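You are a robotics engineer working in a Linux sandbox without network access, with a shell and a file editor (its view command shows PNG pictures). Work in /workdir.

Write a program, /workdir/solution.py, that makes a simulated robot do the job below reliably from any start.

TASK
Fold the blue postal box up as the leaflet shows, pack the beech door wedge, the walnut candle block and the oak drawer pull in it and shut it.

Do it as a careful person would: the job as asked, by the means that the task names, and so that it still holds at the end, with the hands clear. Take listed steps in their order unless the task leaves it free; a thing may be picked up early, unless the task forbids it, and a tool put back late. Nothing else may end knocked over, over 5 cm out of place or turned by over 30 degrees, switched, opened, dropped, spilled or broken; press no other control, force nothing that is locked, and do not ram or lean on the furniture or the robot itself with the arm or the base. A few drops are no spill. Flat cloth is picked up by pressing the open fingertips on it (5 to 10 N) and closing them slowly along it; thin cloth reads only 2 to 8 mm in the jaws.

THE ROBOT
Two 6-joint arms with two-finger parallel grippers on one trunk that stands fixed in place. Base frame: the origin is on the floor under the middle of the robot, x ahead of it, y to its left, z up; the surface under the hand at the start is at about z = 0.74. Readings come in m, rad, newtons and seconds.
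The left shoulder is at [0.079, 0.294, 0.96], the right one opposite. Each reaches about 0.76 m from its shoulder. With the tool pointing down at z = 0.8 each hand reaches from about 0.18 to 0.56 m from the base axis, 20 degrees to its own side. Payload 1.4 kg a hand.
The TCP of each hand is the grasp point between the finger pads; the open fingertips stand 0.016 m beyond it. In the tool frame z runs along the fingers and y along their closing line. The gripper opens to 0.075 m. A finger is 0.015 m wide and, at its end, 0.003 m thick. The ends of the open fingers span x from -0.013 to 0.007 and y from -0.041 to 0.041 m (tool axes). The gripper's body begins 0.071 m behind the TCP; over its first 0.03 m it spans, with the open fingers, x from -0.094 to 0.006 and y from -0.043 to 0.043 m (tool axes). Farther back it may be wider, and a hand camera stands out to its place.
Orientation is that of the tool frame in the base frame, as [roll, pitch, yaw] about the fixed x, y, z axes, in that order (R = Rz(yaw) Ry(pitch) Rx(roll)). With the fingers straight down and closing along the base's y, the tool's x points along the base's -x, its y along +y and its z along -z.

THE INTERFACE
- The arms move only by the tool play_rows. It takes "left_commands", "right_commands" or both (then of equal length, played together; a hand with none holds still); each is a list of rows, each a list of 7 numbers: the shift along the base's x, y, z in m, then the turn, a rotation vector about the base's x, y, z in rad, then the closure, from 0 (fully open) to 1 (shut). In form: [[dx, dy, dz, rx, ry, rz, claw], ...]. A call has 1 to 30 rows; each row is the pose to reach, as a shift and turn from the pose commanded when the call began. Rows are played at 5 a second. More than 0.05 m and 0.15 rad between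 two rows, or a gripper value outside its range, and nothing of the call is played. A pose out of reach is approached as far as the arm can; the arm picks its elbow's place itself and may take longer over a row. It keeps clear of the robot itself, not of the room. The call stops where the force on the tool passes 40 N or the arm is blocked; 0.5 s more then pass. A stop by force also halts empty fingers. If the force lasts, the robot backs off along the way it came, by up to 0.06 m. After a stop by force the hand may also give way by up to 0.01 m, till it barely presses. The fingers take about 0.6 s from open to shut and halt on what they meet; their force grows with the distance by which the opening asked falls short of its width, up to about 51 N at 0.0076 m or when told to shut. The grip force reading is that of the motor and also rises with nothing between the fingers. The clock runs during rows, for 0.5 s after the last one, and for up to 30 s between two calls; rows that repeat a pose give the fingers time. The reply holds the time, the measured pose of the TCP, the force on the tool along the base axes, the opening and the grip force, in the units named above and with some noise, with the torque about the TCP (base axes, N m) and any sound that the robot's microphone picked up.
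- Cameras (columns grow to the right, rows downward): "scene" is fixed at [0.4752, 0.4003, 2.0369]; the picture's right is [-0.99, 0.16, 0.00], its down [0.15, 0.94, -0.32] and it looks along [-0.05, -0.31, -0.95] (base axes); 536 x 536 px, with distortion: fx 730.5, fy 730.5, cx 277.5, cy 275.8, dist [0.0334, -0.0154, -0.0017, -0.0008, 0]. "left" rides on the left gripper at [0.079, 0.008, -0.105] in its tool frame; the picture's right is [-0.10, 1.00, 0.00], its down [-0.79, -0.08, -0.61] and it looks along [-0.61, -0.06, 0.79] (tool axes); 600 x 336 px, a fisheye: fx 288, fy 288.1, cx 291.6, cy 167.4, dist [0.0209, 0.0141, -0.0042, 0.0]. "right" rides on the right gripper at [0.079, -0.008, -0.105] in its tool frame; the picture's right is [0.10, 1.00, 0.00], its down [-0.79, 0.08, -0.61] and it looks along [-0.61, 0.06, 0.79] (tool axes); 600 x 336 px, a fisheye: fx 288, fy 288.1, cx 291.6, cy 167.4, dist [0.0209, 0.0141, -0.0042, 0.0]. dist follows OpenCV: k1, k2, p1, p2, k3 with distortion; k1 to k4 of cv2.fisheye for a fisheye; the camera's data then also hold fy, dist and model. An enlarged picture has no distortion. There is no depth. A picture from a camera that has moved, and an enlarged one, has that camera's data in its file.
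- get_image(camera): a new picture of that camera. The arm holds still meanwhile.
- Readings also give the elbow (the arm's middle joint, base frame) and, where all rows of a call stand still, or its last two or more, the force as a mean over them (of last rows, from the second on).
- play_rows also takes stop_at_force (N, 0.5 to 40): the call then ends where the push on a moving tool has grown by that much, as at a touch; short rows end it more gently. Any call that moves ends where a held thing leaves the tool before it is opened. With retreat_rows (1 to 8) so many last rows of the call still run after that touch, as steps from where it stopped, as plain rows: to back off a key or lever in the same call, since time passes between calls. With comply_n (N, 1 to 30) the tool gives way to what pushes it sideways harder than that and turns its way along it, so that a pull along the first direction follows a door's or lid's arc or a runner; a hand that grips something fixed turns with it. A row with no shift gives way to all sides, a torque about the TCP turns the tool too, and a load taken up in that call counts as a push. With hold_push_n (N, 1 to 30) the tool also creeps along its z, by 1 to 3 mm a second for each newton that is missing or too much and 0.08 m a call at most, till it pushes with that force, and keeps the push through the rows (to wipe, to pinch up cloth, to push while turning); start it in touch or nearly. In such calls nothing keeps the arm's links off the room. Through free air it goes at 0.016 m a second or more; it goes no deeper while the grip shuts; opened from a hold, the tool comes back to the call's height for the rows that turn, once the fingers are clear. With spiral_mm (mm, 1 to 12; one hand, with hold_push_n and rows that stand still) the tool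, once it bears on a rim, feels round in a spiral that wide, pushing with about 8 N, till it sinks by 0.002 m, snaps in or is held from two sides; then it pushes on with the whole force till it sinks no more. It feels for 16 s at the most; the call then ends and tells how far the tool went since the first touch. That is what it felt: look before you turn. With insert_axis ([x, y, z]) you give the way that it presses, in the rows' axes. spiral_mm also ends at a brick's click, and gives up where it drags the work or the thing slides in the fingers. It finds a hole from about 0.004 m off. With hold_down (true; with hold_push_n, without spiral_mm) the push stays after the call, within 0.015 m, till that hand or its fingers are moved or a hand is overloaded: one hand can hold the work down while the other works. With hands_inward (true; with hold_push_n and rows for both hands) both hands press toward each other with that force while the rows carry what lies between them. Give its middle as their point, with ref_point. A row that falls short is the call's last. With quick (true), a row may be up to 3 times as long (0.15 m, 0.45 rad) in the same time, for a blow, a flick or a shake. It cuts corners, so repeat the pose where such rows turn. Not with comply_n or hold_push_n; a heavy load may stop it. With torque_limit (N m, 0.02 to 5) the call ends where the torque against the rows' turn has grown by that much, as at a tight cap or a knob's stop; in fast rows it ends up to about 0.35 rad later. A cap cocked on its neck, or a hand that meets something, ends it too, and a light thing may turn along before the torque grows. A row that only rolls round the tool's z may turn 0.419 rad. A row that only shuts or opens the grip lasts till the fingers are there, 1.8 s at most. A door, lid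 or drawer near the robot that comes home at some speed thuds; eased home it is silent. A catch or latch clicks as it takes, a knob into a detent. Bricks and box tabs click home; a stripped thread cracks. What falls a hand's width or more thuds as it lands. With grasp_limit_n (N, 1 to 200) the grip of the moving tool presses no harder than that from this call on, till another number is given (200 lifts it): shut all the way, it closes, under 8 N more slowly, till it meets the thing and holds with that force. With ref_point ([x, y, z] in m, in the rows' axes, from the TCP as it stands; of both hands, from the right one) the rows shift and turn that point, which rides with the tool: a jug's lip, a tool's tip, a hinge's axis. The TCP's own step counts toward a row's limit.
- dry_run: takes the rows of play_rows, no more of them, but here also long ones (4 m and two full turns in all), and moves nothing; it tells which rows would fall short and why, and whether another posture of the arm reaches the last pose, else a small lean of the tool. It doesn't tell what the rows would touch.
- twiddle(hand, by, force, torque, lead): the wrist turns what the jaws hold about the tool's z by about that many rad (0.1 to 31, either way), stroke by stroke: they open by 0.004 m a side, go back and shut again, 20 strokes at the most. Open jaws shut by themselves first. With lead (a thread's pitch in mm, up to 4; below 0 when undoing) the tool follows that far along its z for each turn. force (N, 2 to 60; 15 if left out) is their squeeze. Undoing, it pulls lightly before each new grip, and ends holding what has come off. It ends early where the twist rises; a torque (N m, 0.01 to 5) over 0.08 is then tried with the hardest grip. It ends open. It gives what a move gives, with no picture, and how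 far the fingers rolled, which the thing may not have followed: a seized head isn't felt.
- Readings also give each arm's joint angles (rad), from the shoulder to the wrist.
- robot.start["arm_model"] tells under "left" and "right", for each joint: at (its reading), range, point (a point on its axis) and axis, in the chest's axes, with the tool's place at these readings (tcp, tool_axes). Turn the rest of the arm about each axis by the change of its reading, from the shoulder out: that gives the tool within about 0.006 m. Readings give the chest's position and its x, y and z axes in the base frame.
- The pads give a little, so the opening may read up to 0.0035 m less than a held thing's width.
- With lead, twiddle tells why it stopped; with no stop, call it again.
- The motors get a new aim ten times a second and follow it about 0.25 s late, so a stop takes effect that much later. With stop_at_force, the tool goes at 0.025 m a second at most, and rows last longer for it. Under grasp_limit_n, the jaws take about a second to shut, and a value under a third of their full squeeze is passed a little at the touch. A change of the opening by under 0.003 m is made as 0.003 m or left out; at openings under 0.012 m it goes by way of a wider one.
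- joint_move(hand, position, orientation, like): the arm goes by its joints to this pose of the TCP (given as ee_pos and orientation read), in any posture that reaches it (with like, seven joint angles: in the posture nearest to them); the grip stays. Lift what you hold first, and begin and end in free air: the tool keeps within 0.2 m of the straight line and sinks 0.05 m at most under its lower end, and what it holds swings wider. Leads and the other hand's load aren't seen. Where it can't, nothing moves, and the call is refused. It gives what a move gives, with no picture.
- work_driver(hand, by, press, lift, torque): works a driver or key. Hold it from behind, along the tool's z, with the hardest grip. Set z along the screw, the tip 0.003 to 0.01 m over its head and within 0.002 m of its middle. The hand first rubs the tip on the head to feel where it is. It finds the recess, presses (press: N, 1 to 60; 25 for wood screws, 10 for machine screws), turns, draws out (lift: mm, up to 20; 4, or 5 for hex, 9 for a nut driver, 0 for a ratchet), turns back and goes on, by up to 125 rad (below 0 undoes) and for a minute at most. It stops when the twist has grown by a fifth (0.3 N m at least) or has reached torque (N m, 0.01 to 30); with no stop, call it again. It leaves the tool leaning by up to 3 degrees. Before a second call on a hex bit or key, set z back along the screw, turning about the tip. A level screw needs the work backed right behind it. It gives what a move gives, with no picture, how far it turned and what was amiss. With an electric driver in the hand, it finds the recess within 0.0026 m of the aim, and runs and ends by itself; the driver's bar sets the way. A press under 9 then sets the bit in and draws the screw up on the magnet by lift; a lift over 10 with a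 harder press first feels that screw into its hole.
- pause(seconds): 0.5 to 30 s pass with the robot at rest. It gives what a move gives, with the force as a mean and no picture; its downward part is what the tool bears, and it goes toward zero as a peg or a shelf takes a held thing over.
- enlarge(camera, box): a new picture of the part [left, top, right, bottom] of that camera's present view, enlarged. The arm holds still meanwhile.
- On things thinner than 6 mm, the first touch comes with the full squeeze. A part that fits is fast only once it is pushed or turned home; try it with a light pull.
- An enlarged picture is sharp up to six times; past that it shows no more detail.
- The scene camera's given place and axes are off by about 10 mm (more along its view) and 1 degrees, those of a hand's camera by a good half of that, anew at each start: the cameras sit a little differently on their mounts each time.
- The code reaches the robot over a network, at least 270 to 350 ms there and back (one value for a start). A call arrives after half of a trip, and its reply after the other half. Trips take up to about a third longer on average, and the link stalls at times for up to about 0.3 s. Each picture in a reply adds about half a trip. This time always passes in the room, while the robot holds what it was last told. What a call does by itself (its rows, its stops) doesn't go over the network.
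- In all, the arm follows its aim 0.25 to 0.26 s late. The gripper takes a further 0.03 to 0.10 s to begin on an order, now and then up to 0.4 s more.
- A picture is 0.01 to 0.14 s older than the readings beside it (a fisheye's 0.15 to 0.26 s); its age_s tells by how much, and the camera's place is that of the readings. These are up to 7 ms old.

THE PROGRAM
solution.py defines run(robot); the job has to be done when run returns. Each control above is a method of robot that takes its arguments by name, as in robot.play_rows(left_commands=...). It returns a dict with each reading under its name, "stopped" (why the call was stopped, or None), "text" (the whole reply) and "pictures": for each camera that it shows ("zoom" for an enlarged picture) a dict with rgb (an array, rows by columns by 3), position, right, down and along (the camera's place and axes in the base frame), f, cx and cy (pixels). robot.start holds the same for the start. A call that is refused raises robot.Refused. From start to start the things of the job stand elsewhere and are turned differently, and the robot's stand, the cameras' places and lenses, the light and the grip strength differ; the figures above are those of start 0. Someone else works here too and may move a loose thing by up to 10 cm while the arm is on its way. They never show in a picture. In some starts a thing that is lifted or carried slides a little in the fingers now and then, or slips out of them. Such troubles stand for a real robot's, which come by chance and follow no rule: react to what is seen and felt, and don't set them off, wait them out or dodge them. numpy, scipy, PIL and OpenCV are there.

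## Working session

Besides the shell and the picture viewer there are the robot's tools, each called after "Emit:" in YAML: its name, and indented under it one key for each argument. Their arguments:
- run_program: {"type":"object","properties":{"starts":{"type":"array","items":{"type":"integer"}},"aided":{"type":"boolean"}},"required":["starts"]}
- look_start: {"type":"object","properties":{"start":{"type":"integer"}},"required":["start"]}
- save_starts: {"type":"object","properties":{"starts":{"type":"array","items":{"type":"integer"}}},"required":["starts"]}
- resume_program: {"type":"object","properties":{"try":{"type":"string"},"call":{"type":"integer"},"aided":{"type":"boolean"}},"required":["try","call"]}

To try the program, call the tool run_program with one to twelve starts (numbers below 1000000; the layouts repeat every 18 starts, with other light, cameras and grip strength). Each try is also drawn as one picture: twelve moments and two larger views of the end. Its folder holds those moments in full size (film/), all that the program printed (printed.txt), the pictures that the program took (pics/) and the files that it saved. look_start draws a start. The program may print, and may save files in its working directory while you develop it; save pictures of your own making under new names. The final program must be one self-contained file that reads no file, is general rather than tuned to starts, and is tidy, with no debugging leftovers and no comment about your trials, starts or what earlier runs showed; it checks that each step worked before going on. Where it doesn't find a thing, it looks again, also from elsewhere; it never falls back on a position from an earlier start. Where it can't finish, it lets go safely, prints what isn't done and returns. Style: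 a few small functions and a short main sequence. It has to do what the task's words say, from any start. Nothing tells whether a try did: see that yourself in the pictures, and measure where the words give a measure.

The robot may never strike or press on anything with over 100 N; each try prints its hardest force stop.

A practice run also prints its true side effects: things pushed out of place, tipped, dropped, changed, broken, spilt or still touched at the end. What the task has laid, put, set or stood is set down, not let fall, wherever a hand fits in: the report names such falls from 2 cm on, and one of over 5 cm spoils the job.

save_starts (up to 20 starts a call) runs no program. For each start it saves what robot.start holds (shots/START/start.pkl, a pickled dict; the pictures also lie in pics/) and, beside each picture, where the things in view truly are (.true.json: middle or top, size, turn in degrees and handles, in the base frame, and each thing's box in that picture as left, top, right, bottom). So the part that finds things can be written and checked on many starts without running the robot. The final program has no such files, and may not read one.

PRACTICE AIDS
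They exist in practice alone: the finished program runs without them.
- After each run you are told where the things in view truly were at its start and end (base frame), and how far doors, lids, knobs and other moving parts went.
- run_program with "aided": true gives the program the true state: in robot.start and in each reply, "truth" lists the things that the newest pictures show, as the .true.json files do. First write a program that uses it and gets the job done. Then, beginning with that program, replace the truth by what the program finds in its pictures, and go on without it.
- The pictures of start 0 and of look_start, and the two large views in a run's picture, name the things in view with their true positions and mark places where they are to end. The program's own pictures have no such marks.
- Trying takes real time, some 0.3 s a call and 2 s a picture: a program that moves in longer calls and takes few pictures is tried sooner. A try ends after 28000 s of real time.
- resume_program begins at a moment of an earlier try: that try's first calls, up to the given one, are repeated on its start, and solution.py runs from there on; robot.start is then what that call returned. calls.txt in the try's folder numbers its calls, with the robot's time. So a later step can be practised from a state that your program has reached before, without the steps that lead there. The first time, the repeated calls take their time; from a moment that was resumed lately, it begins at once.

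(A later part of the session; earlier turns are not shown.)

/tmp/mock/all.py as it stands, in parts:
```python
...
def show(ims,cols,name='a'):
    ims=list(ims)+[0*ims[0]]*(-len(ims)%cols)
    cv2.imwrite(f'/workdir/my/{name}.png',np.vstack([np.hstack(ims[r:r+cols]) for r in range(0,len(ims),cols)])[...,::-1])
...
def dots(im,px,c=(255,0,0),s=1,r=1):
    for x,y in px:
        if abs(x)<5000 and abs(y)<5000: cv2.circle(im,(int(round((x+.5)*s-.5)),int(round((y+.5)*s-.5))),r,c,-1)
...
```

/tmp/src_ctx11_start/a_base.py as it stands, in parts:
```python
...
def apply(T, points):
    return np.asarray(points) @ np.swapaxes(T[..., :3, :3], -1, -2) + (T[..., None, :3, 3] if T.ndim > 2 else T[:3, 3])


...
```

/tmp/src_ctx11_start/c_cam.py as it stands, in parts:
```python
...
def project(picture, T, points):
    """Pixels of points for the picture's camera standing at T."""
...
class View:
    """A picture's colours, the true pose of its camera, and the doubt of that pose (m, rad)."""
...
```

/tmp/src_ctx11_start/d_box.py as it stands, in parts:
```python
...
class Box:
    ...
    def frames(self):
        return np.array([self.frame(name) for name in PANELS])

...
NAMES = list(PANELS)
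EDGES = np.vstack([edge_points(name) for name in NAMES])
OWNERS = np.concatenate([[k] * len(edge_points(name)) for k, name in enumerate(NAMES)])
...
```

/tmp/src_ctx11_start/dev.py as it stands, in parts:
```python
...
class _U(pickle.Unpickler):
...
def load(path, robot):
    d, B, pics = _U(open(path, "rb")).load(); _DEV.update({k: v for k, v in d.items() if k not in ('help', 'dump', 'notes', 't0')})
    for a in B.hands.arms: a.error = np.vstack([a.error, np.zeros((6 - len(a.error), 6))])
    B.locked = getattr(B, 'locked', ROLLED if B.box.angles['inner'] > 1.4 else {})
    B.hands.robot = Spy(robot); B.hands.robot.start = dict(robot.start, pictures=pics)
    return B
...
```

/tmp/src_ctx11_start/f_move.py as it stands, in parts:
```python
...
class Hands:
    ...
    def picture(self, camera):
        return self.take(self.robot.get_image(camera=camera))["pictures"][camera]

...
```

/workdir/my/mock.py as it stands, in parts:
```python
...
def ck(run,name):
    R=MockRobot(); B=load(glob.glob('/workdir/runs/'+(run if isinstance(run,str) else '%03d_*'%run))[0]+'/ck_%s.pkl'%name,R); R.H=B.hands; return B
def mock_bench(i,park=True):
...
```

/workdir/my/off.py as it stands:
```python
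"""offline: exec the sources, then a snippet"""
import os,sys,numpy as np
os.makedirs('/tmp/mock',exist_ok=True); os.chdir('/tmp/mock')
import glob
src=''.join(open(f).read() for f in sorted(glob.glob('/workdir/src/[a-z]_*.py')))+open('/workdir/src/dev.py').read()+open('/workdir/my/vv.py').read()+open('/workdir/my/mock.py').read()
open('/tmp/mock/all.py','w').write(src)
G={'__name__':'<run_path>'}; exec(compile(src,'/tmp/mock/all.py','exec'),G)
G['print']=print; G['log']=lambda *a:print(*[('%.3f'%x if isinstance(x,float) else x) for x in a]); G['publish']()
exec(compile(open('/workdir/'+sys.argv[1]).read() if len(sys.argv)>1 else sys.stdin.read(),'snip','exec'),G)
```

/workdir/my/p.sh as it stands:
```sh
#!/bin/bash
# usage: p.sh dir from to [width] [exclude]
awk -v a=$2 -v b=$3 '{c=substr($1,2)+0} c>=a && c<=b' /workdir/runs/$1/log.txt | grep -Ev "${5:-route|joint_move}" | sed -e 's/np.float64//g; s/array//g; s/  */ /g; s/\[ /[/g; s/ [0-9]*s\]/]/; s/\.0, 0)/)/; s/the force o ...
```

```bash
cd /workdir; cat src/j_setup.py src/l_pack.py
```

```text
# ---------------------------------------------------------------- finding everything

def closer(bench, view, points):
    """The scene camera's view enlarged round some points; a hand's view as it is."""
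    return view if view.picture.get("model") == "fisheye" else bench.scene_view(points)


def spot(bench, name, view):
    """Looks for an item on the table, and closely at what seems to be it."""
    T = spot_item(view, name, [item_block(*item) for item in bench.items.items()] + bench.contents())
    if T is None:
        return False
    close = past_walls(closer(bench, view, apply(T, 2 * item_corners(name))), bench.box, T[:3, 3])
    T, (match,) = fit_item([close], name, place_of(T), [0.018, 0.018, np.pi])
    log("spot", name, place_of(T), match)
    if match > 0.35:
        bench.items[name] = T
    return match > 0.35


def review(bench):
    """Looks whether the items on the table still lie where they did, and else round about."""
    bench.stand_by()
    for name, T in list(bench.items.items()):
        if not refit(bench, name):
            del bench.items[name]
            if not spot(bench, name, bench.scene_view()) or np.linalg.norm((bench.items[name] - T)[:3, 3]) > 0.13:
                bench.items[name] = T


def survey(bench):
    """Finds the blank, the leaflet and the items, with the arms out of the way."""
    view = bench.scene_view()
    bench.leaflet = find_leaflet(view) or bench.leaflet
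    blank = find_box([view], Box(np.eye(4))) or find_box([bench.hand_view(arm) for arm in bench.hands.arms], Box(np.eye(4)))
    if blank is None or not bench.leaflet:
        raise Failed("the blank or the leaflet isn't to be seen")
    bench.box, bench.items = blank, {}
    for name in SIZES:
        spot(bench, name, view)
    feet = apply(bench.leaflet[0][0] @ inv(LEAFLET_FACE), [[x, y, 0] for x in (-0.21, 0.21) for y in (0, 0.15)])
    known = np.vstack([apply(blank.T, 0.8 * blank.corners()), feet, *(apply(T, item_corners(name)) for name, T in bench.items.items())])
    bench.table = find_table(view, known)


def viewpoints(bench, arm):
    """Joint angles from which a hand's camera sees much of the blank, each as unlike those before as can be."""
    middle = (HOME + bench.box.T[:2, 3]) / 2
    places = np.r_[middle, TABLE + 0.11] + bench.rng.uniform(-1, 1, (2500, 3)) * [0.12, 0.2, 0.035]
    T = pose(leaning(*(bench.rng.uniform(0, 1, (2500, 3)) * [2 * np.pi, 2 * np.pi, 0.75]).T), places)
    q, middles, radii, room = elbow_room(arm, T, JAW, 0 * Z, bench.things(), [])
    other = bench.hands.other(arm)
    room = np.minimum(room, ball_gap((middles[0], radii), arm_balls(other, standby(other), JAW)) - 0.08)
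    rim = apply(inv(T @ arm.mount) @ bench.box.T, EDGES[EDGES[:, 6] > 0, :3][::4])
    x, y = np.moveaxis(project(bench.hands.robot.start["pictures"][arm.side], np.eye(4), rim), -1, 0)
    seen = (np.abs(x - 300) < 270) & (y > 20) & (y < np.where(np.abs(x - 300) < 150, 150, 310)) & (rim[..., 2] > 0)
    sight = (seen / np.linalg.norm(rim, axis=-1).clip(0.25)).sum(1) * (room > 0.012)
    q = q[np.argsort(-sight)[:max((sight > 0.5 * sight.max()).sum(), 20)]]
    picked = [0]
    for _ in range(9):
        picked.append((np.abs(q[:, None] - q[picked]) * [2, 2, 2, 1, 1.5, 0.7]).sum(-1).min(1).argmax())
    return sorted(q[picked], key=lambda angles: angles[5])


def tour(bench, arm):
    """Pictures of the blank by a hand's camera, each with the joints' angles and the ways they came."""
    other, shots = bench.hands.other(arm), []
    for q in viewpoints(bench, arm):
        bench.travel({arm: q} if shots else {arm: q, other: standby(other)}, {arm: JAW})
        shots.append((bench.hands.picture(arm.side), arm.q, arm.way))
    return shots


def sightings(arm, shots, blank):
    """Where an arm's camera stood for each shot that shows the blank, and where the fingertips are in its pictures."""
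    sights = []
    for picture, q, way in shots:
        if sight := sight_blank(View(picture, arm.camera(q, way), (0.02, 0.08)), blank):
            sights.append((q, way, inv(blank.T) @ sight[0], sight[1]))
    if len(sights) < 6:
        raise Failed("a hand's camera doesn't find the blank")
    return sights, shots[0][0], fingertip_pixels(arm, [shot[0] for shot in shots])


def blank_in_scene(bench):
    """The blank's pose by the scene camera alone."""
    view = bench.scene_view(apply(bench.box.T, bench.box.corners()), (0.01, 0.02))
    sight = sight_blank(view, bench.box)
    if sight is None:
        raise Failed("the scene camera doesn't find the blank")
    return view.T @ inv(sight[0]) @ bench.box.T


def calibrate(bench):
    """Measures the errors of the arms and the cameras on views of the flat blank."""
    bench.leaflet = find_leaflet(bench.scene_view())
    bench.stand_by()
    survey(bench)
    before = blank_in_scene(bench)
    tours = {arm: tour(bench, arm) for arm in bench.hands.arms}
    bench.stand_by()
    after = blank_in_scene(bench)
    blank = bench.box.T
    for _ in range(3):
        blank, errors, misfit = fit_arms({arm: sightings(arm, tours[arm], Box(blank)) for arm in tours}, place_of(blank))
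        bench.hands.left.error, bench.hands.right.error = errors
    if misfit > 0.8 or np.abs(place_of(inv(before) @ after)).max() > 0.005:
        raise Failed("the views of the blank don't agree")
    bench.scene, bench.margin = blank @ inv(after) @ bench.scene, 0
    survey(bench)
    bench.box = Box(blank)
    bench.look()


# ---------------------------------------------------------------- packing

GRIP_AT = {"beech": (-0.015, -0.032, 0.005), "walnut": (0, 0.012, -0.012), "oak": (0, 0.028, -0.028)}
TOPS = {"beech": [(-0.03, 0, 0.026), (0, 0, 0.019), (0.03, 0, 0.011)], "walnut": [(0, 0, 0.025)],
        "oak": [(0, 0, 0.028), (0.028, 0, 0.028), (-0.028, 0, 0.028)]}
SLOTS = {"oak": (-0.051, -0.002), "beech": (0.044, -0.002), "walnut": (-0.006, 0.035)}      # in the box, or mirrored
ROOM = np.array([[-0.07, -0.062], [0.07, 0.074]])       # the part of the floor that the wings and the flap leave free
Carry = namedtuple("Carry", "room arm grip mirror slot")


def item_turns(name):
    return np.arange(0, 2 * np.pi, np.pi / 2 if name == "walnut" else np.pi)


def item_grips(name):
    """Poses of the fingertips in an item's frame, and what speaks against each."""
    grips, costs = [], []
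    for yaw, along, pitch, roll in product(item_turns(name), GRIP_AT[name], rad(np.arange(-50, 51, 10)), rad([0, 10, -10])):
        R = about(2, yaw) @ about(0, roll) @ about(1, pitch) @ upright(0.0)
        at = along * (heading(yaw) if name == "walnut" else X) + R[:, 2] * [0.012, 0.012, 0]
        grips.append(pose(R, at + (0.004 + corner_drop(R) + 0.02 * abs(roll)) * Z))
        costs.append(0.006 * pitch ** 2 + 0.03 * abs(roll) + 0.1 * abs(along - GRIP_AT[name][0]))
    return np.array(grips), np.array(costs)


def jaws_for(bench, name):
    """The opening with which the fingers go down beside an item: narrower in the box."""
    return min(SIZES[name][1] + (0.012 if in_box(bench, bench.items[name]) else 0.026), JAW)


def in_box(bench, T):
    return (np.abs(apply(inv(bench.box.T), T[:3, 3])[:2]) < 0.085).all()


def best_carry(bench, name, box):
    """The arm, the grip and the item's place in a box that leave the most room."""
    T, (grips, costs) = bench.items[name], item_grips(name)
    contents = [grown(item_block(other, box.T @ at), -0.006) for other, at in bench.packed.items()]
    things, panels, best = bench.things(name) + contents, box.blocks(), Carry(-1, None, None, None, None)
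    for arm in bench.hands.arms:
        def room(poses, width):
            return elbow_room(arm, np.array(poses), width, 0 * Z, things, panels)[3].min(0)
        picking = np.minimum(room([raised(T @ grips, height) for height in (0, 0.05, 0.08)], jaws_for(bench, name)), 0.01)
        able = np.argsort(costs - picking)[:120]
        for mirror, yaw in product(bench.mirrors, item_turns(name)):
            slot = pose(about(2, yaw + np.pi / 2), [mirror * SLOTS[name][0], SLOTS[name][1], CARD])
            down = box.T @ slot @ grips[able]
            score = np.minimum(picking[able], room([down, raised(down, 0.07)], SIZES[name][1] + 0.008)) - costs[able]
            if score.max() > best.room:
                best = Carry(score.max(), arm, grips[able[score.argmax()]], mirror, slot)
    return best


def refit(bench, name, arm=None):
    """Finds an item more exactly near its known place, also as a hand sees it; tells whether it is there."""
    T = bench.items[name]
    views = [bench.hand_view(arm)] if arm else []
    views.append(bench.scene_view(apply(T, 2 * item_corners(name))))
    T, matches = fit_item([past_walls(view, bench.box, T[:3, 3]) for view in views], name, place_of(T), [0.018, 0.018, 0.3])
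    log("refit", name, (place_of(T) - place_of(bench.items[name])) * [1e3, 1e3, 57], np.round(matches, 2))
    if max(matches) > 0.45:
        bench.items[name] = raised(T, CARD * in_box(bench, T))
    return max(matches) > 0.45


def lies_in_box(bench, name, view):
    """Looks for an item all over the box's floor."""
    box = bench.box
    close = past_walls(closer(bench, view, apply(box.T, box.corners(["floor", "side+", "side-"]))), box, box.T[:3, 3])
    T, (match,) = fit_item([close], name, place_of(box.T), [0.078, 0.078, np.pi], bench.contents())
    log("in box", name, match)
    if match > 0.55 and in_box(bench, T):
        bench.items[name] = raised(T, CARD)
    return name in bench.items


def lookouts(bench):
    """Views of the table, one after the other: the scene camera's, then those of the hands from above."""
    bench.stand_by()
    bench.look()
    yield bench.scene_view()
    for arm, yaw in product(bench.hands.arms, (np.pi, 0.0)):
        T = pose(leaning(yaw, np.pi, 0.4), [0.48, 0.5 * arm.foot[1], TABLE + 0.22])
        bench.travel({arm: T, bench.hands.other(arm): standby(bench.hands.other(arm))})
        yield bench.hand_view(arm)


def find_item(bench, name, arm):
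    """Looks for an item where it was, and else in the box and over the whole table."""
    if name in bench.items and refit(bench, name, arm):
        return
    bench.items.pop(name, None)
    if not any(lies_in_box(bench, name, view) or spot(bench, name, view) for view in lookouts(bench)):
        raise Failed(f"the {name} piece isn't to be seen")


def still_there(bench, name, arm):
    """Whether a close look shows an item just about where it was thought to be."""
    before = bench.items[name]
    return refit(bench, name, arm) and np.abs(place_of(inv(before) @ bench.items[name]) * [1, 1, 0.05]).max() < 0.008


def holds_item(arm):
    return arm.width > 0.012


def pick_up(bench, name, carry):
    """Takes an item from where a close look shows it; tells whether the hand has it."""
    hands, arm, before = bench.hands, carry.arm, bench.items[name]
    bench.travel({arm: raised(before @ carry.grip, 0.06), hands.other(arm): standby(hands.other(arm))}, {arm: jaws_for(bench, name)})
    if not still_there(bench, name, arm):
        return False
    T = bench.items[name] @ carry.grip
    hands.line(arm, [raised(T, 0.035), raised(T, 0.01), T], 0.07)
    hands.grip(arm, 0, grasp_limit_n=35)
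    hands.line(arm, [raised(T, 0.08)], 0.1)
    log("  held", arm.width * 1e3)
    return holds_item(arm)


def set_down(bench, arm, T):
    """Lowers what the hand holds till it stands, and lets go."""
    hands = bench.hands
    hands.line(arm, [raised(T, 0.034)], 0.08)
    hands.settle(arm, raised(T, 0.034), 0.0015, 2)
    hands.line(arm, [raised(T, 0.004), raised(T, -0.004)], 0.05)
    hands.grip(arm, arm.width + 0.011, grasp_limit_n=200)
    hands.line(arm, [raised(T, 0.07)], 0.1)


def put_in(bench, name, carry):
    """Carries the item in the hand to its place in the box."""
    arm, came_from = carry.arm, bench.items.pop(name)
    ends = np.outer([-1, 1], X) * (SIZES[name][0] / 2 - 0.015) + 0.014 * Z
    arm.load = np.c_[apply(inv(carry.grip), np.linspace(*ends, 4)), np.full(4, 0.02)]
    try:
        bench.travel({arm: raised(bench.box.T @ carry.slot @ carry.grip, 0.07)})
        bench.look(arm)
        if holds_item(arm):
            set_down(bench, arm, bench.box.T @ carry.slot @ carry.grip)
            bench.items[name], bench.mirrors = bench.box.T @ carry.slot, [carry.mirror]
    except Failed:
        bench.travel({arm: raised(came_from @ carry.grip, 0.08)})
        set_down(bench, arm, came_from @ carry.grip)
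        raise
    finally:
        arm.load = Arm.load


def draw_near(bench, name):
    """Presses a fingertip on an item that lies too far off, and slides it nearer."""
    hands, T = bench.hands, bench.items[name]
    things, panels = bench.things(name), bench.box.blocks()
    shifts = np.array([far * heading(way) for far in (0.04, 0.08, 0.12, 0.16, 0.2) for way in rad(np.arange(90, 271, 15))])
    ways = apply(T, item_corners(name)) + np.multiply.outer(np.linspace(0, 1, 7), shifts)[:, :, None]
    clear = gaps((ways, 0), things + panels).min(-1)
    free = (clear >= np.minimum(clear[0], np.linspace(0, 0.03, 7)[:, None]) - 0.001).all(0) & (inside(bench.table, ways[-1]).min(-1) > 0)
    far = np.min([np.linalg.norm((T[:3, 3] + shifts - arm.foot)[:, :2], axis=1) for arm in hands.arms], 0)
    shift = shifts[np.argmin(np.maximum(far, 0.48) + 0.1 * np.linalg.norm(shifts, axis=1) + ~free)]
    R = leaning(*rad(list(product(range(0, 360, 20), range(120, 241, 15), (20, 35, 45, 52, 58, 63)))).T)
    downs = pose(R[:, None], apply(T, TOPS[name]) + corner_drop(R)[:, None, None] * Z).reshape(-1, 4, 4)
    rooms = np.array([elbow_room(arm, np.stack([raised(downs, 0.04), downs, pose(p=shift) @ downs]), 0, -5 * Z, things, panels)[3].min(0)
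                      for arm in hands.arms])
    side, best = np.unravel_index((np.minimum(rooms, 0.01) - 0.005 * downs[:, 2, 2] - 0.002 * bench.rng.random(rooms.shape)).argmax(), rooms.shape)
    log("draw", name, shift, rooms[side, best], np.round(downs[best, :3, 2], 2))
    if rooms[side, best] < -0.006:
        raise Failed(f"the {name} piece is out of reach")
    arm, down = hands.arms[side], downs[best]
    bench.travel({arm: raised(down, 0.04), hands.other(arm): standby(hands.other(arm))}, {arm: 0})
    if still_there(bench, name, arm):
        down = bench.items[name] @ inv(T) @ down
        hands.line(arm, [raised(down, 0.006), down, down, down], 0.06, push=np.outer([0, -1, -4, -5], Z))
        hands.line(arm, [down, pose(p=shift) @ down], 0.06, push=2 * unit(shift) - 5 * Z)
        hands.line(arm, [arm.tip(), raised(arm.tip(), 0.06)], 0.1)
        bench.items[name] = pose(p=shift) @ bench.items[name]


def make_reachable(bench, name, room):
    """Slides the box to where a hand can take an item to it, or else draws the item nearer."""
    places, costs, stops = bench.places()
    for k in np.argsort(costs + 0.004 * bench.rng.random(len(costs)))[:200:8]:
        if best_carry(bench, name, Box(places[k], bench.box.angles)).room > max(room + 0.003, -0.002):
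            return slide(bench, stops[k])
    draw_near(bench, name)


def pack(name, bench):
    """Puts an item in the box; if it slips on the way or comes to lie badly, it is taken anew."""
    arm = None
    for _ in range(8):
        find_item(bench, name, arm)
        T = inv(bench.box.T) @ bench.items[name]
        corners = apply(T, item_corners(name))[:, :2]
        if (corners > ROOM[0]).all() and (corners < ROOM[1]).all():
            bench.packed[name] = T
            del bench.items[name]
            return
        carry = best_carry(bench, name, bench.box)
        log("carry", name, carry.room, carry.arm.side, carry.mirror, np.round(carry.grip[:3, 3] * 1e3), np.round(carry.grip[:3, 2], 2))
        arm = carry.arm
        if carry.room < -0.005:
            make_reachable(bench, name, carry.room)
        elif pick_up(bench, name, carry):
            put_in(bench, name, carry)
    raise Failed(f"the {name} piece doesn't get into the box")
```

```bash
cd /workdir; cat src/m_lid.py; cat my/vv.py | head -60
```

```text
# ---------------------------------------------------------------- the back wall and the lid

SHUT = {"back": rad(88), "lid": rad(93), "flap": rad(86), "wing+": rad(92), "wing-": rad(92)}


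def lid_height(box):
    """How far the lid's end stands over the table."""
    return box.crease("flap")[2, 3]


class Closer:
    """The hand that takes the lid over, leaning back; places are those of its front finger, from the back wall's crease."""

    def __init__(self, yaw, pitch, along):
        self.R, self.along, self.cost = leaning(yaw, 0, rad(31)) @ about(1, pitch), along, abs(pitch) / 150 + abs(along) / 30

    def stroke(self, box, points, widths=0, pushes=(0, 0, 0)):
        return stroke(box.crease("back"), self.R, np.array(points) + self.along * Y + corner_drop(self.R) * Z, widths, pushes, 0.07, -X)

    def lifting(self, box, angles, width, back=0, pull=0):
        """The jaws stand astride the flap and take the lid's end up."""
        angles, back = np.broadcast_arrays(np.atleast_1d(angles), back)
        R = about(1, -0.6 * angles) @ self.R
        points = arc(0.204, angles, self.along) - R[:, :, 2] * (0.018 + back[:, None])
        return stroke(box.crease("back"), R, points, width, arc(pull, angles + 0.6), 0.08)

    def freeing(self, box):
        return self.lifting(box, rad(32), 0.036, [0, 0, 0, 0.045])

    def raising(self, box):
        """From under the lid's end to the back wall, which it pushes upright."""
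        low = np.clip(1e3 * lid_height(box) - 16, 30, 70)
        points = np.array([[235, 0, low + 5], [200, 0, low], [175, 0, low + 15], [150, 0, 110], [95, 0, 150], [45, 0, 150],
                           [20, 0, 100], [3, 0, 45], [3, 0, 45]]) / 1e3
        return self.stroke(box, points, 0, np.outer([0, 0, 1, 1, 1, 1.5, 2.5, 4, 4], -X))

    def leaving(self, box):
        return self.stroke(box, np.array([[30, 0, 70], [80, 0, 120], [150, 0, 140], [175, 0, 165]]) / 1e3)

    def pushing(self, box, angles, offset=0):
        """Behind the lid, with the back wall and the lid together bent so far."""
        angles = np.atleast_1d(angles)
        r = np.interp(angles, rad([45, 75, 100, 135, 145, 180]), [0.158, 0.138, 0.135, 0.074, 0.061, 0.058])
        points = arc(0.051, np.minimum(angles, np.pi / 2)) + arc(r, angles) + arc(0.004, angles - np.pi / 2)
        return self.stroke(box, points - np.outer(np.interp(angles, rad([45, 75]), [0.018, 0]), Z) + offset,
                           np.interp(angles, rad([100, 135]), [0, 0.073]), arc(np.interp(angles, rad([110, 135]), [1.5, 0]), angles + np.pi / 2))

    def on_lid(self, box, x, z, pushes=(0, 0, 0)):
        """The front finger is on the lid, and the other one behind the back wall."""
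        return self.stroke(box, [x, 0, z], 0.073, pushes)


CLOSERS = [Closer(*how) for how in product((np.pi / 2, -np.pi / 2), rad([0, 15, -15, 30, -30]), (0, 0.03, -0.03))]


def back_task(box):
    holds = presses([[u, v, CARD] for v in (0.02, -0.01) for u in (0, 0.025, -0.025)])
    start = box.angles["back"]
    return Task([Work([c.lifting(box, start, 0.036, 0.05), c.lifting(box, [start, rad(35), rad(68)], 0.02), c.freeing(box),
                       c.raising(box), c.leaving(box)], holds, -HOLD * Z, c.cost, c) for c in CLOSERS], family("back"), [{"back": a} for a in rad([30, 60, 90])], 0.003)


def break_back(bench, arm, closer):
    """Takes the lid's end up by the flap, so that it stays off the table."""
    box, start = bench.box, bench.box.angles["back"]
    bench.expect("back", rad(24), rad(-2), rad(50))
    bench.do(arm, closer.lifting(box, start, 0.036, [0.025, 0]), hold=HOLD)
    bench.hands.grip(arm, 0)
    bench.do(arm, closer.lifting(box, np.linspace(start, rad(68), 8)[1:], 0, pull=2), hold=HOLD)
    bench.hands.wait(3)
    bench.do(arm, closer.lifting(box, rad([60, 50, 40, 32]), 0), hold=HOLD)
    bench.do(arm, closer.freeing(box), hold=HOLD)
    bench.look(arm)


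def raise_back(bench):
    """Pushes the back wall upright, and lets it come back to where it rests."""
    plan = bench.plan(back_task(bench.box))
    arm, closer = plan.arm, plan.work.how
    bench.begin(plan)
    if bench.box.angles["back"] < rad(15):
        break_back(bench, arm, closer)
    if lid_height(bench.box) > 0.05:
        bench.do(arm, closer.raising(bench.box), hold=HOLD)
        bench.expect("back", rad(40), rad(10), rad(60))
        bench.hands.wait(2)
        bench.do(arm, closer.leaving(bench.box), hold=HOLD)
    bench.end(plan)
    if bench.box.angles["back"] < rad(28):
        raise Failed("the back wall doesn't stay up")


class Tucker:
    """The hand that leans out over the front wall; places are those of its upper finger, from that wall's crease."""

    def __init__(self, R, along):
        self.R, self.along = R, along

    def stroke(self, box, x, z, width=0, push=0, aside=0, lean=rad(22)):
        R = about(1, lean - np.arctan2(-self.R[0, 2], -self.R[2, 2])) @ self.R if lean else self.R
        return stroke(box.crease("front"), R, np.array([x, self.along + aside, z]) + corner_drop(R) * Z, width, -push * X, 0.08, -X)

    def holding(self, box):
        """The jaws' ends stand astride the wall's top corner."""
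        return self.stroke(box, -0.006, 0.0535, 0.01, lean=0)

    def leaving(self, box):
        return chain(self.stroke(box, -0.003, 0.064, 0.02, lean=0), self.stroke(box, 0.03, 0.07, 0.02, lean=0), self.stroke(box, 0.045, 0.07))


def shut_task(box):
    holds = np.array([Tucker(leaning(yaw, 0, lean) @ about(1, pitch), along).holding(box).poses[0] for along, lean, pitch, yaw
                      in product((0, 0.025, -0.025), rad([42, 35]), rad([0, 15, -15, 30, -30]), rad([90, -90]))])
    return Task([Work([c.pushing(box, box.angles["back"] + box.angles["lid"], [0.04, 0, 0]), c.pushing(box, rad([75, 100, 120, 135, 156, 180]))],
                      holds, -HOLD * Z, c.cost, c) for c in CLOSERS],
                family("back"), [{"back": a, "lid": b} for a, b in rad([[60, 0], [90, 0], [90, 22], [90, 45]])], 0.003)


def lower_lid(bench, arm, closer):
    """Takes the lid over till the flap hangs just before the front wall; gives how much higher the hand has to aim."""
    box, offset = bench.box, np.zeros(3)
    for angles in np.array_split(np.linspace(box.angles["back"] + box.angles["lid"], rad(135), 10), 4):
        bench.do(arm, closer.pushing(box, angles), hold=HOLD)
    for point in np.array([[-47, 0, 96], [-48, 0, 86], [-52, 0, 83]]) / 1e3:
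        bench.do(arm, closer.on_lid(box, *(point + offset)[::2]), hold=HOLD)
        offset += 0.7 * (point - bench.place(arm, "back", -1)) * [1, 0, 1]
    return offset[2]


def tuck_flap(bench, arm, closer, tucker, offset):
    """One hand pushes the flap in behind the front wall, then the other one presses the lid down; tells whether it gave way."""
    box, other = bench.box, bench.hands.other(arm)
    for x, push in ((0.024, 0), (0.008, 2), (-0.005, 3), (-0.013, 3.5), (-0.015, 4)):
        bench.do_both({other: tucker.stroke(box, x, 0.068, 0, push), arm: closer.on_lid(box, -0.061, 0.079 + offset, -X)})
        offset += 0.6 * (0.079 - bench.place(arm, "back", -1)[2])
    for z, press, aside in ((0.073, 1, 0.006), (0.066, 4, -0.006), (0.063, 7, 0.006), (0.063, 10, 0)):
        bench.do_both({other: tucker.stroke(box, -0.015, 0.064, 0, 4, aside), arm: closer.on_lid(box, -0.061, z + offset, -X - press * Z)})
    down = bench.place(arm, "back", -1)[2] < 0.069
    if not down:
        bench.do(arm, closer.on_lid(box, -0.061, 0.085))
    bench.do(other, chain(tucker.stroke(box, 0.005, 0.075), tucker.stroke(box, 0.05, 0.1)))
    return down


def shut_lid(bench):
    plan = bench.plan(shut_task(bench.box))
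    bench.begin(plan, 0.01)
    arm, closer, other = plan.arm, plan.work.how, bench.hands.other(plan.arm)
    hold = inv(bench.box.crease("front")) @ plan.hold
    tucker, sprung_open = Tucker(hold[:3, :3], hold[1, 3]), [{"back": a, "lid": b} for a in rad(np.arange(40, 68, 2)) for b in rad(np.arange(30, 64, 2.5))]
    bench.guesses = sprung_open
    offset = lower_lid(bench, arm, closer)
    bench.hands.grip(other, 0.02)
    bench.do(other, tucker.leaving(bench.box))
    for _ in range(3):
        if tuck_flap(bench, arm, closer, tucker, offset):
            bench.do(arm, closer.on_lid(bench.box, -0.059, 0.054, -14 * Z))
            bench.box, bench.guesses = bench.box.folded(SHUT), [SHUT, SHUT | {"flap": rad(26)}]
            bench.look(other)
            if bench.box.angles["flap"] > rad(60):
                break
            bench.do(arm, closer.on_lid(bench.box, -0.061, 0.082))
        bench.do(other, tucker.stroke(bench.box, 0.05, 0.07))
    bench.hands.wait(4)
    bench.do(arm, chain(closer.on_lid(bench.box, -0.055, 0.065), closer.on_lid(bench.box, -0.02, 0.13)))
    bench.guesses = [SHUT] + sprung_open
    bench.look(other)
    if bench.box.angles["back"] + bench.box.angles["lid"] < rad(172):
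        raise Failed("the lid doesn't stay shut")
import pickle,json,glob
IDS=[i for i in range(59) if i!=22]
def start(i): return pickle.load(open(f'/workdir/shots/{i}/start.pkl','rb'))
def truth(i):
    T={}
    for j in [i]+[k for k in IDS if k%18==i%18]:
      for c in ['left','right','scene']:
        for t in json.load(open(f'/workdir/shots/{j}/pics/000_{c}.true.json'))['things']: T.setdefault(t['name'],t)
    b=T['blue postal box']
    return np.r_[b['centre'][:2],rad(b['yaw'])],{n.split()[0]:np.r_[t['centre'][:2],rad(t['yaw'])] for n,t in T.items() if n.split()[0] in ('beech','walnut','oak')}
def show(ims,cols,name='a'):
    ims=list(ims)+[0*ims[0]]*(-len(ims)%cols)
    cv2.imwrite(f'/workdir/my/{name}.png',np.vstack([np.hstack(ims[r:r+cols]) for r in range(0,len(ims),cols)])[...,::-1])
def label(im,t): im=np.ascontiguousarray(im); cv2.putText(im,str(t),(4,16),0,.55,(255,255,0),2); return im
def dots(im,px,c=(255,0,0),s=1,r=1):
    for x,y in px:
        if abs(x)<5000 and abs(y)<5000: cv2.circle(im,(int(round((x+.5)*s-.5)),int(round((y+.5)*s-.5))),r,c,-1)
def scene_view(i):
    p=start(i)['pictures']['scene']; b,it=truth(i); v=View(p,camera_pose(p),(.02,.03))
    s=sight_blank(v,Box(flat_pose(*b)))
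    if s: v.T=s[0]
    return v if s else None
```

```bash
cd /workdir; my/p.sh 068_start13 85 125 150 'route|joint_move| at '; cat > my/lk.py <<'E'
def lk(path):
    views, box, guesses, T, seen, got, share = _U(open('/workdir/runs/'+path,'rb')).load()
    return [View(*v) for v in views], box, guesses, T, seen, got, share
def drawlk(path, names, S=2):
    views, box, guesses, T, seen, got, share = lk(path); ims=[]
    for v in views:
        im=cv2.resize(v.picture['rgb'],None,fx=S,fy=S,interpolation=cv2.INTER_CUBIC)
        for b,c in ((T,(0,255,0)),(got,(255,0,0))):
            if b is None: continue
            for n in names:
                k=NAMES.index(n); dots(im,project(v.picture,v.T,apply(b.frames()[k],EDGES[OWNERS==k,:3])),c,S,1)
        ims.append(im)
    h=max(i.shape[0] for i in ims)
    return np.hstack([np.pad(i,((0,h-i.shape[0]),(0,0),(0,0))) for i in ims])
E
sed -i "s#open('/workdir/my/mock.py').read()#open('/workdir/my/mock.py').read()+open('/workdir/my/lk.py').read()#" my/off.py
python3 my/off.py <<'E'
a=drawlk('068_start13/look_0097.pkl',['side-'],1); b=drawlk('068_start14/look_0335.pkl',['wing+'],1)
w=max(a.shape[1],b.shape[1]); show([np.vstack([np.pad(i,((0,0),(0,w-i.shape[1]),(0,0))) for i in (a,b)])],1)
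E
```

```text
[86] look 0.40 0.5s moved 3 err -1.3 0.5 0.5 | 
[87] plan ['side-'] 0.020 right p[-99. -40. 58.] cam 90 lean 0 to -180
[91] look 0.50 0.1s moved 6 err -1.5 0.2 -0.6 | 
[91] NIP side- -2 12 2 dig 3 toward 0.25 far 0.39 pitch 0
[97] LOOK 0.50 0.7s moved 2 err -1.5 1.3 -0.6 side-:-12 | 
[97] NIP side- -5 12 2 dig 6 toward 0.27 far 0.40 pitch 0
[103] LOOK 0.49 0.7s moved 2 err -2.0 0.8 -0.4 side-:-16 | 
[103] NIP side- -5 12 2 dig 3 toward 0.28 far 0.39 pitch 0
[108] LOOK 0.46 0.4s moved 5 err -0.1 0.8 -0.3 backE+:+3 side-:-17 | 
[109] PRINT a panel doesn't come up
[114] LOOK 0.59 0.1s moved 6 err -5.8 -0.0 -0.2 backE+:+3 side-:-18 | 
[114] plan ['side-'] 0.015 right p[-99. -40. 60.] cam 90 lean 15 to 90
[117] LOOK 0.53 0.1s moved 5 err -1.6 1.1 -0.2 side-:-17 | 
[117] NIP side- -4 12 2 dig 3 toward 0.27 far 0.39 pitch -15
[122] LOOK 0.50 0.4s moved 1 err -0.8 0.6 -0.1 back:-3 side-:-18 | 
[122] NIP side- -3 12 2 dig 6 toward 0.28 far 0.40 pitch -15
```

View /workdir/my/a.png

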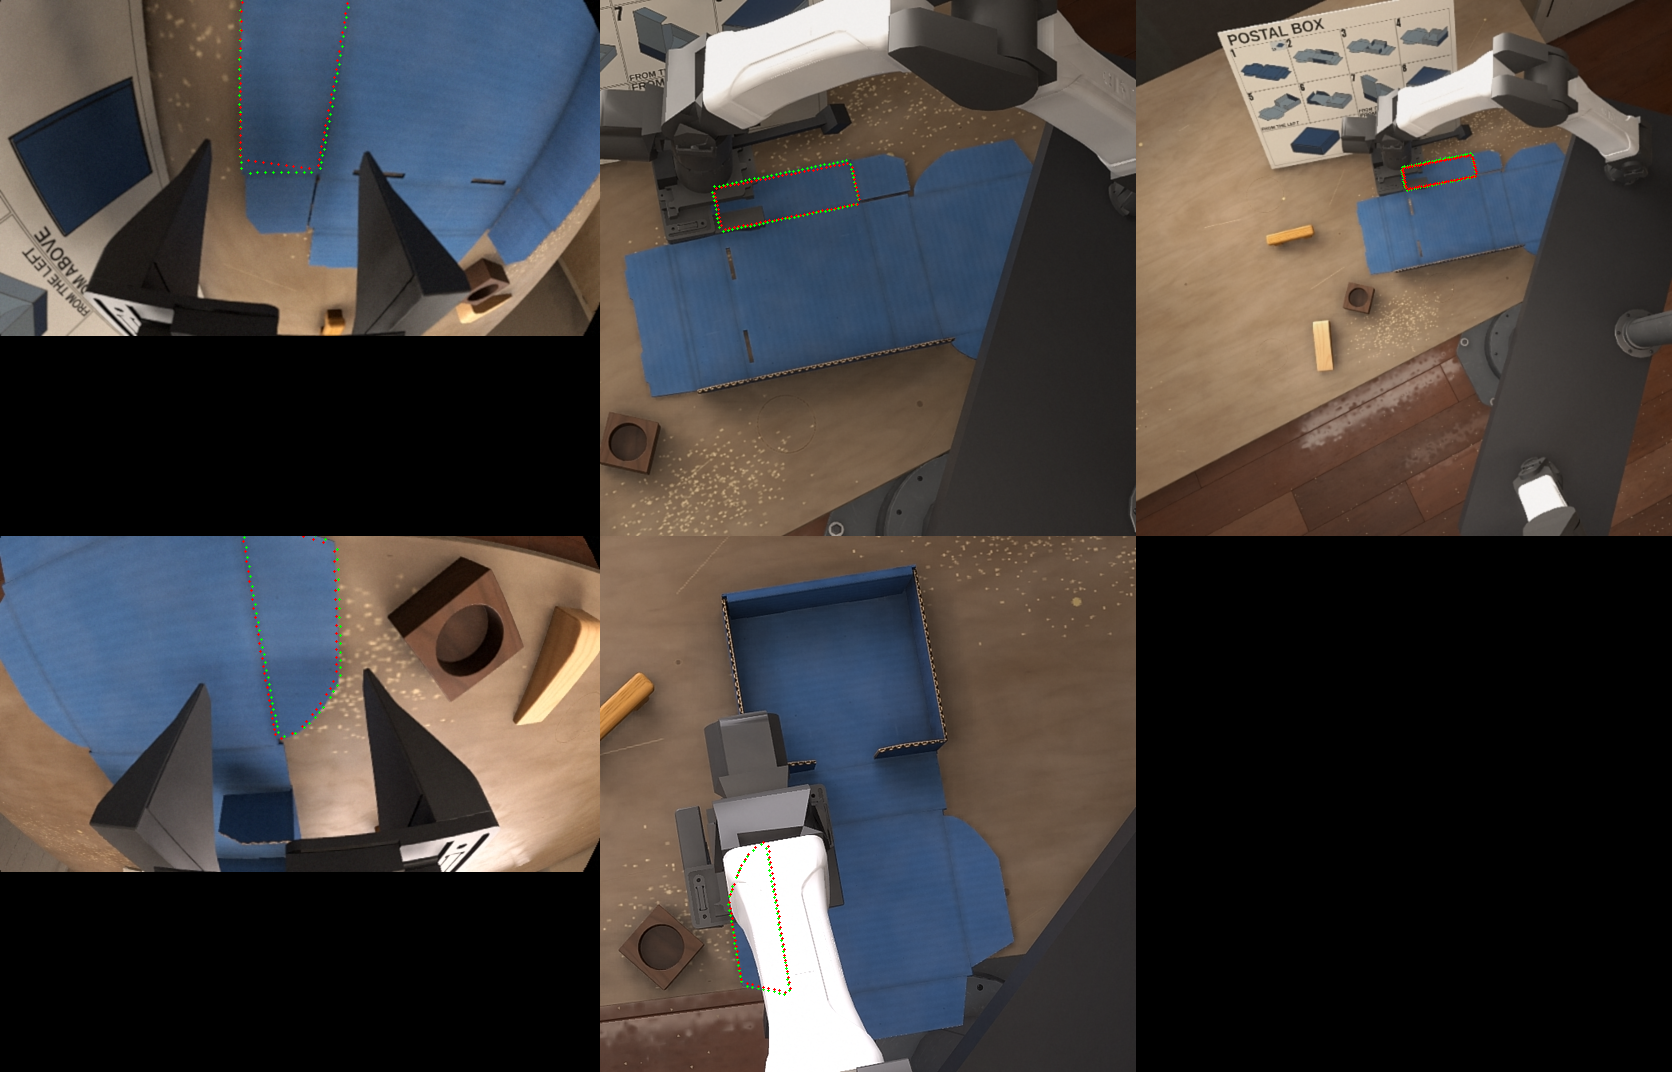

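```bash
cd /workdir; cat my/nips.py | head -30; my/p.sh 068_start13 91 103 150 'route|joint_move' | sed 's/flex \[[^]]*\] \[[^]]*\] //'
```

```text
import re,glob,sys
rows=[]
for f in sorted(glob.glob('runs/%s_start*/log.txt'%sys.argv[1])):
    L=open(f).read().split('\n')
    N=[(i,re.search(r'NIP (\S+) (-?\d+) .*toward (\S+) far (\S+) pitch (\S+)',l)) for i,l in enumerate(L) if ' NIP ' in l]
    for k,(i,m) in enumerate(N):
        if int(m[2])<4:
            nx=N[k+1][1] if k+1<len(N) else None
            ok= not(nx and nx[1]==m[1] and int(nx[2])<4)
            ws=[x[1] for l in L[i+1:i+3] if (x:=re.search(r' w(\d+)',l))]
            rows.append((m[1][:4],float(m[3]),float(m[4]),int(m[5]),ok,f.split('/')[1][9:],ws))
for kind in ('side','wing','flap'):
    r=[x for x in rows if x[0]==kind]
    print(kind,len(r),sum(x[4] for x in r),'unpitched/pitched',[(sum(x[4] for x in r if (x[3]!=0)==p),sum(1 for x in r if (x[3]!=0)==p)) for p in (0,1)])
    for x in r:
        if not x[4]: print('   ',x)
print(sorted((x[1],x[3]) for x in rows if x[0]=='wing' and x[4]))
[91] look 0.50 0.1s moved 6 err -1.5 0.2 -0.6 | 
[91] NIP side- -2 12 2 dig 3 toward 0.25 far 0.39 pitch 0
[92] at [-104 -36 -2] off [-1 4 -3] F [-4 -2 22] w65 box=(353, -133, 120)
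[93] at [-101 -36 9] off [1 4 -4] F [-4 -1 18] w62 side-=25 box=(352, -133, 120)
[94] at [-110 -43 30] off [-1 -3 2] F [0 -3 -3] w75 side-=7
[97] LOOK 0.50 0.7s moved 2 err -1.5 1.3 -0.6 side-:-12 | 
[97] NIP side- -5 12 2 dig 6 toward 0.27 far 0.40 pitch 0
[98] at [-103 -36 -2] off [-1 4 -4] F [-3 1 25] w66 box=(353, -135, 119)
[99] at [-100 -35 9] off [2 5 -4] F [-3 -4 18] w63 side-=32 box=(353, -134, 119)
[100] at [-110 -40 29] off [-3 0 1] F [2 1 -4] w75 side-=11
[103] LOOK 0.49 0.7s moved 2 err -2.0 0.8 -0.4 side-:-16 | 
[103] NIP side- -5 12 2 dig 3 toward 0.28 far 0.39 pitch 0
```

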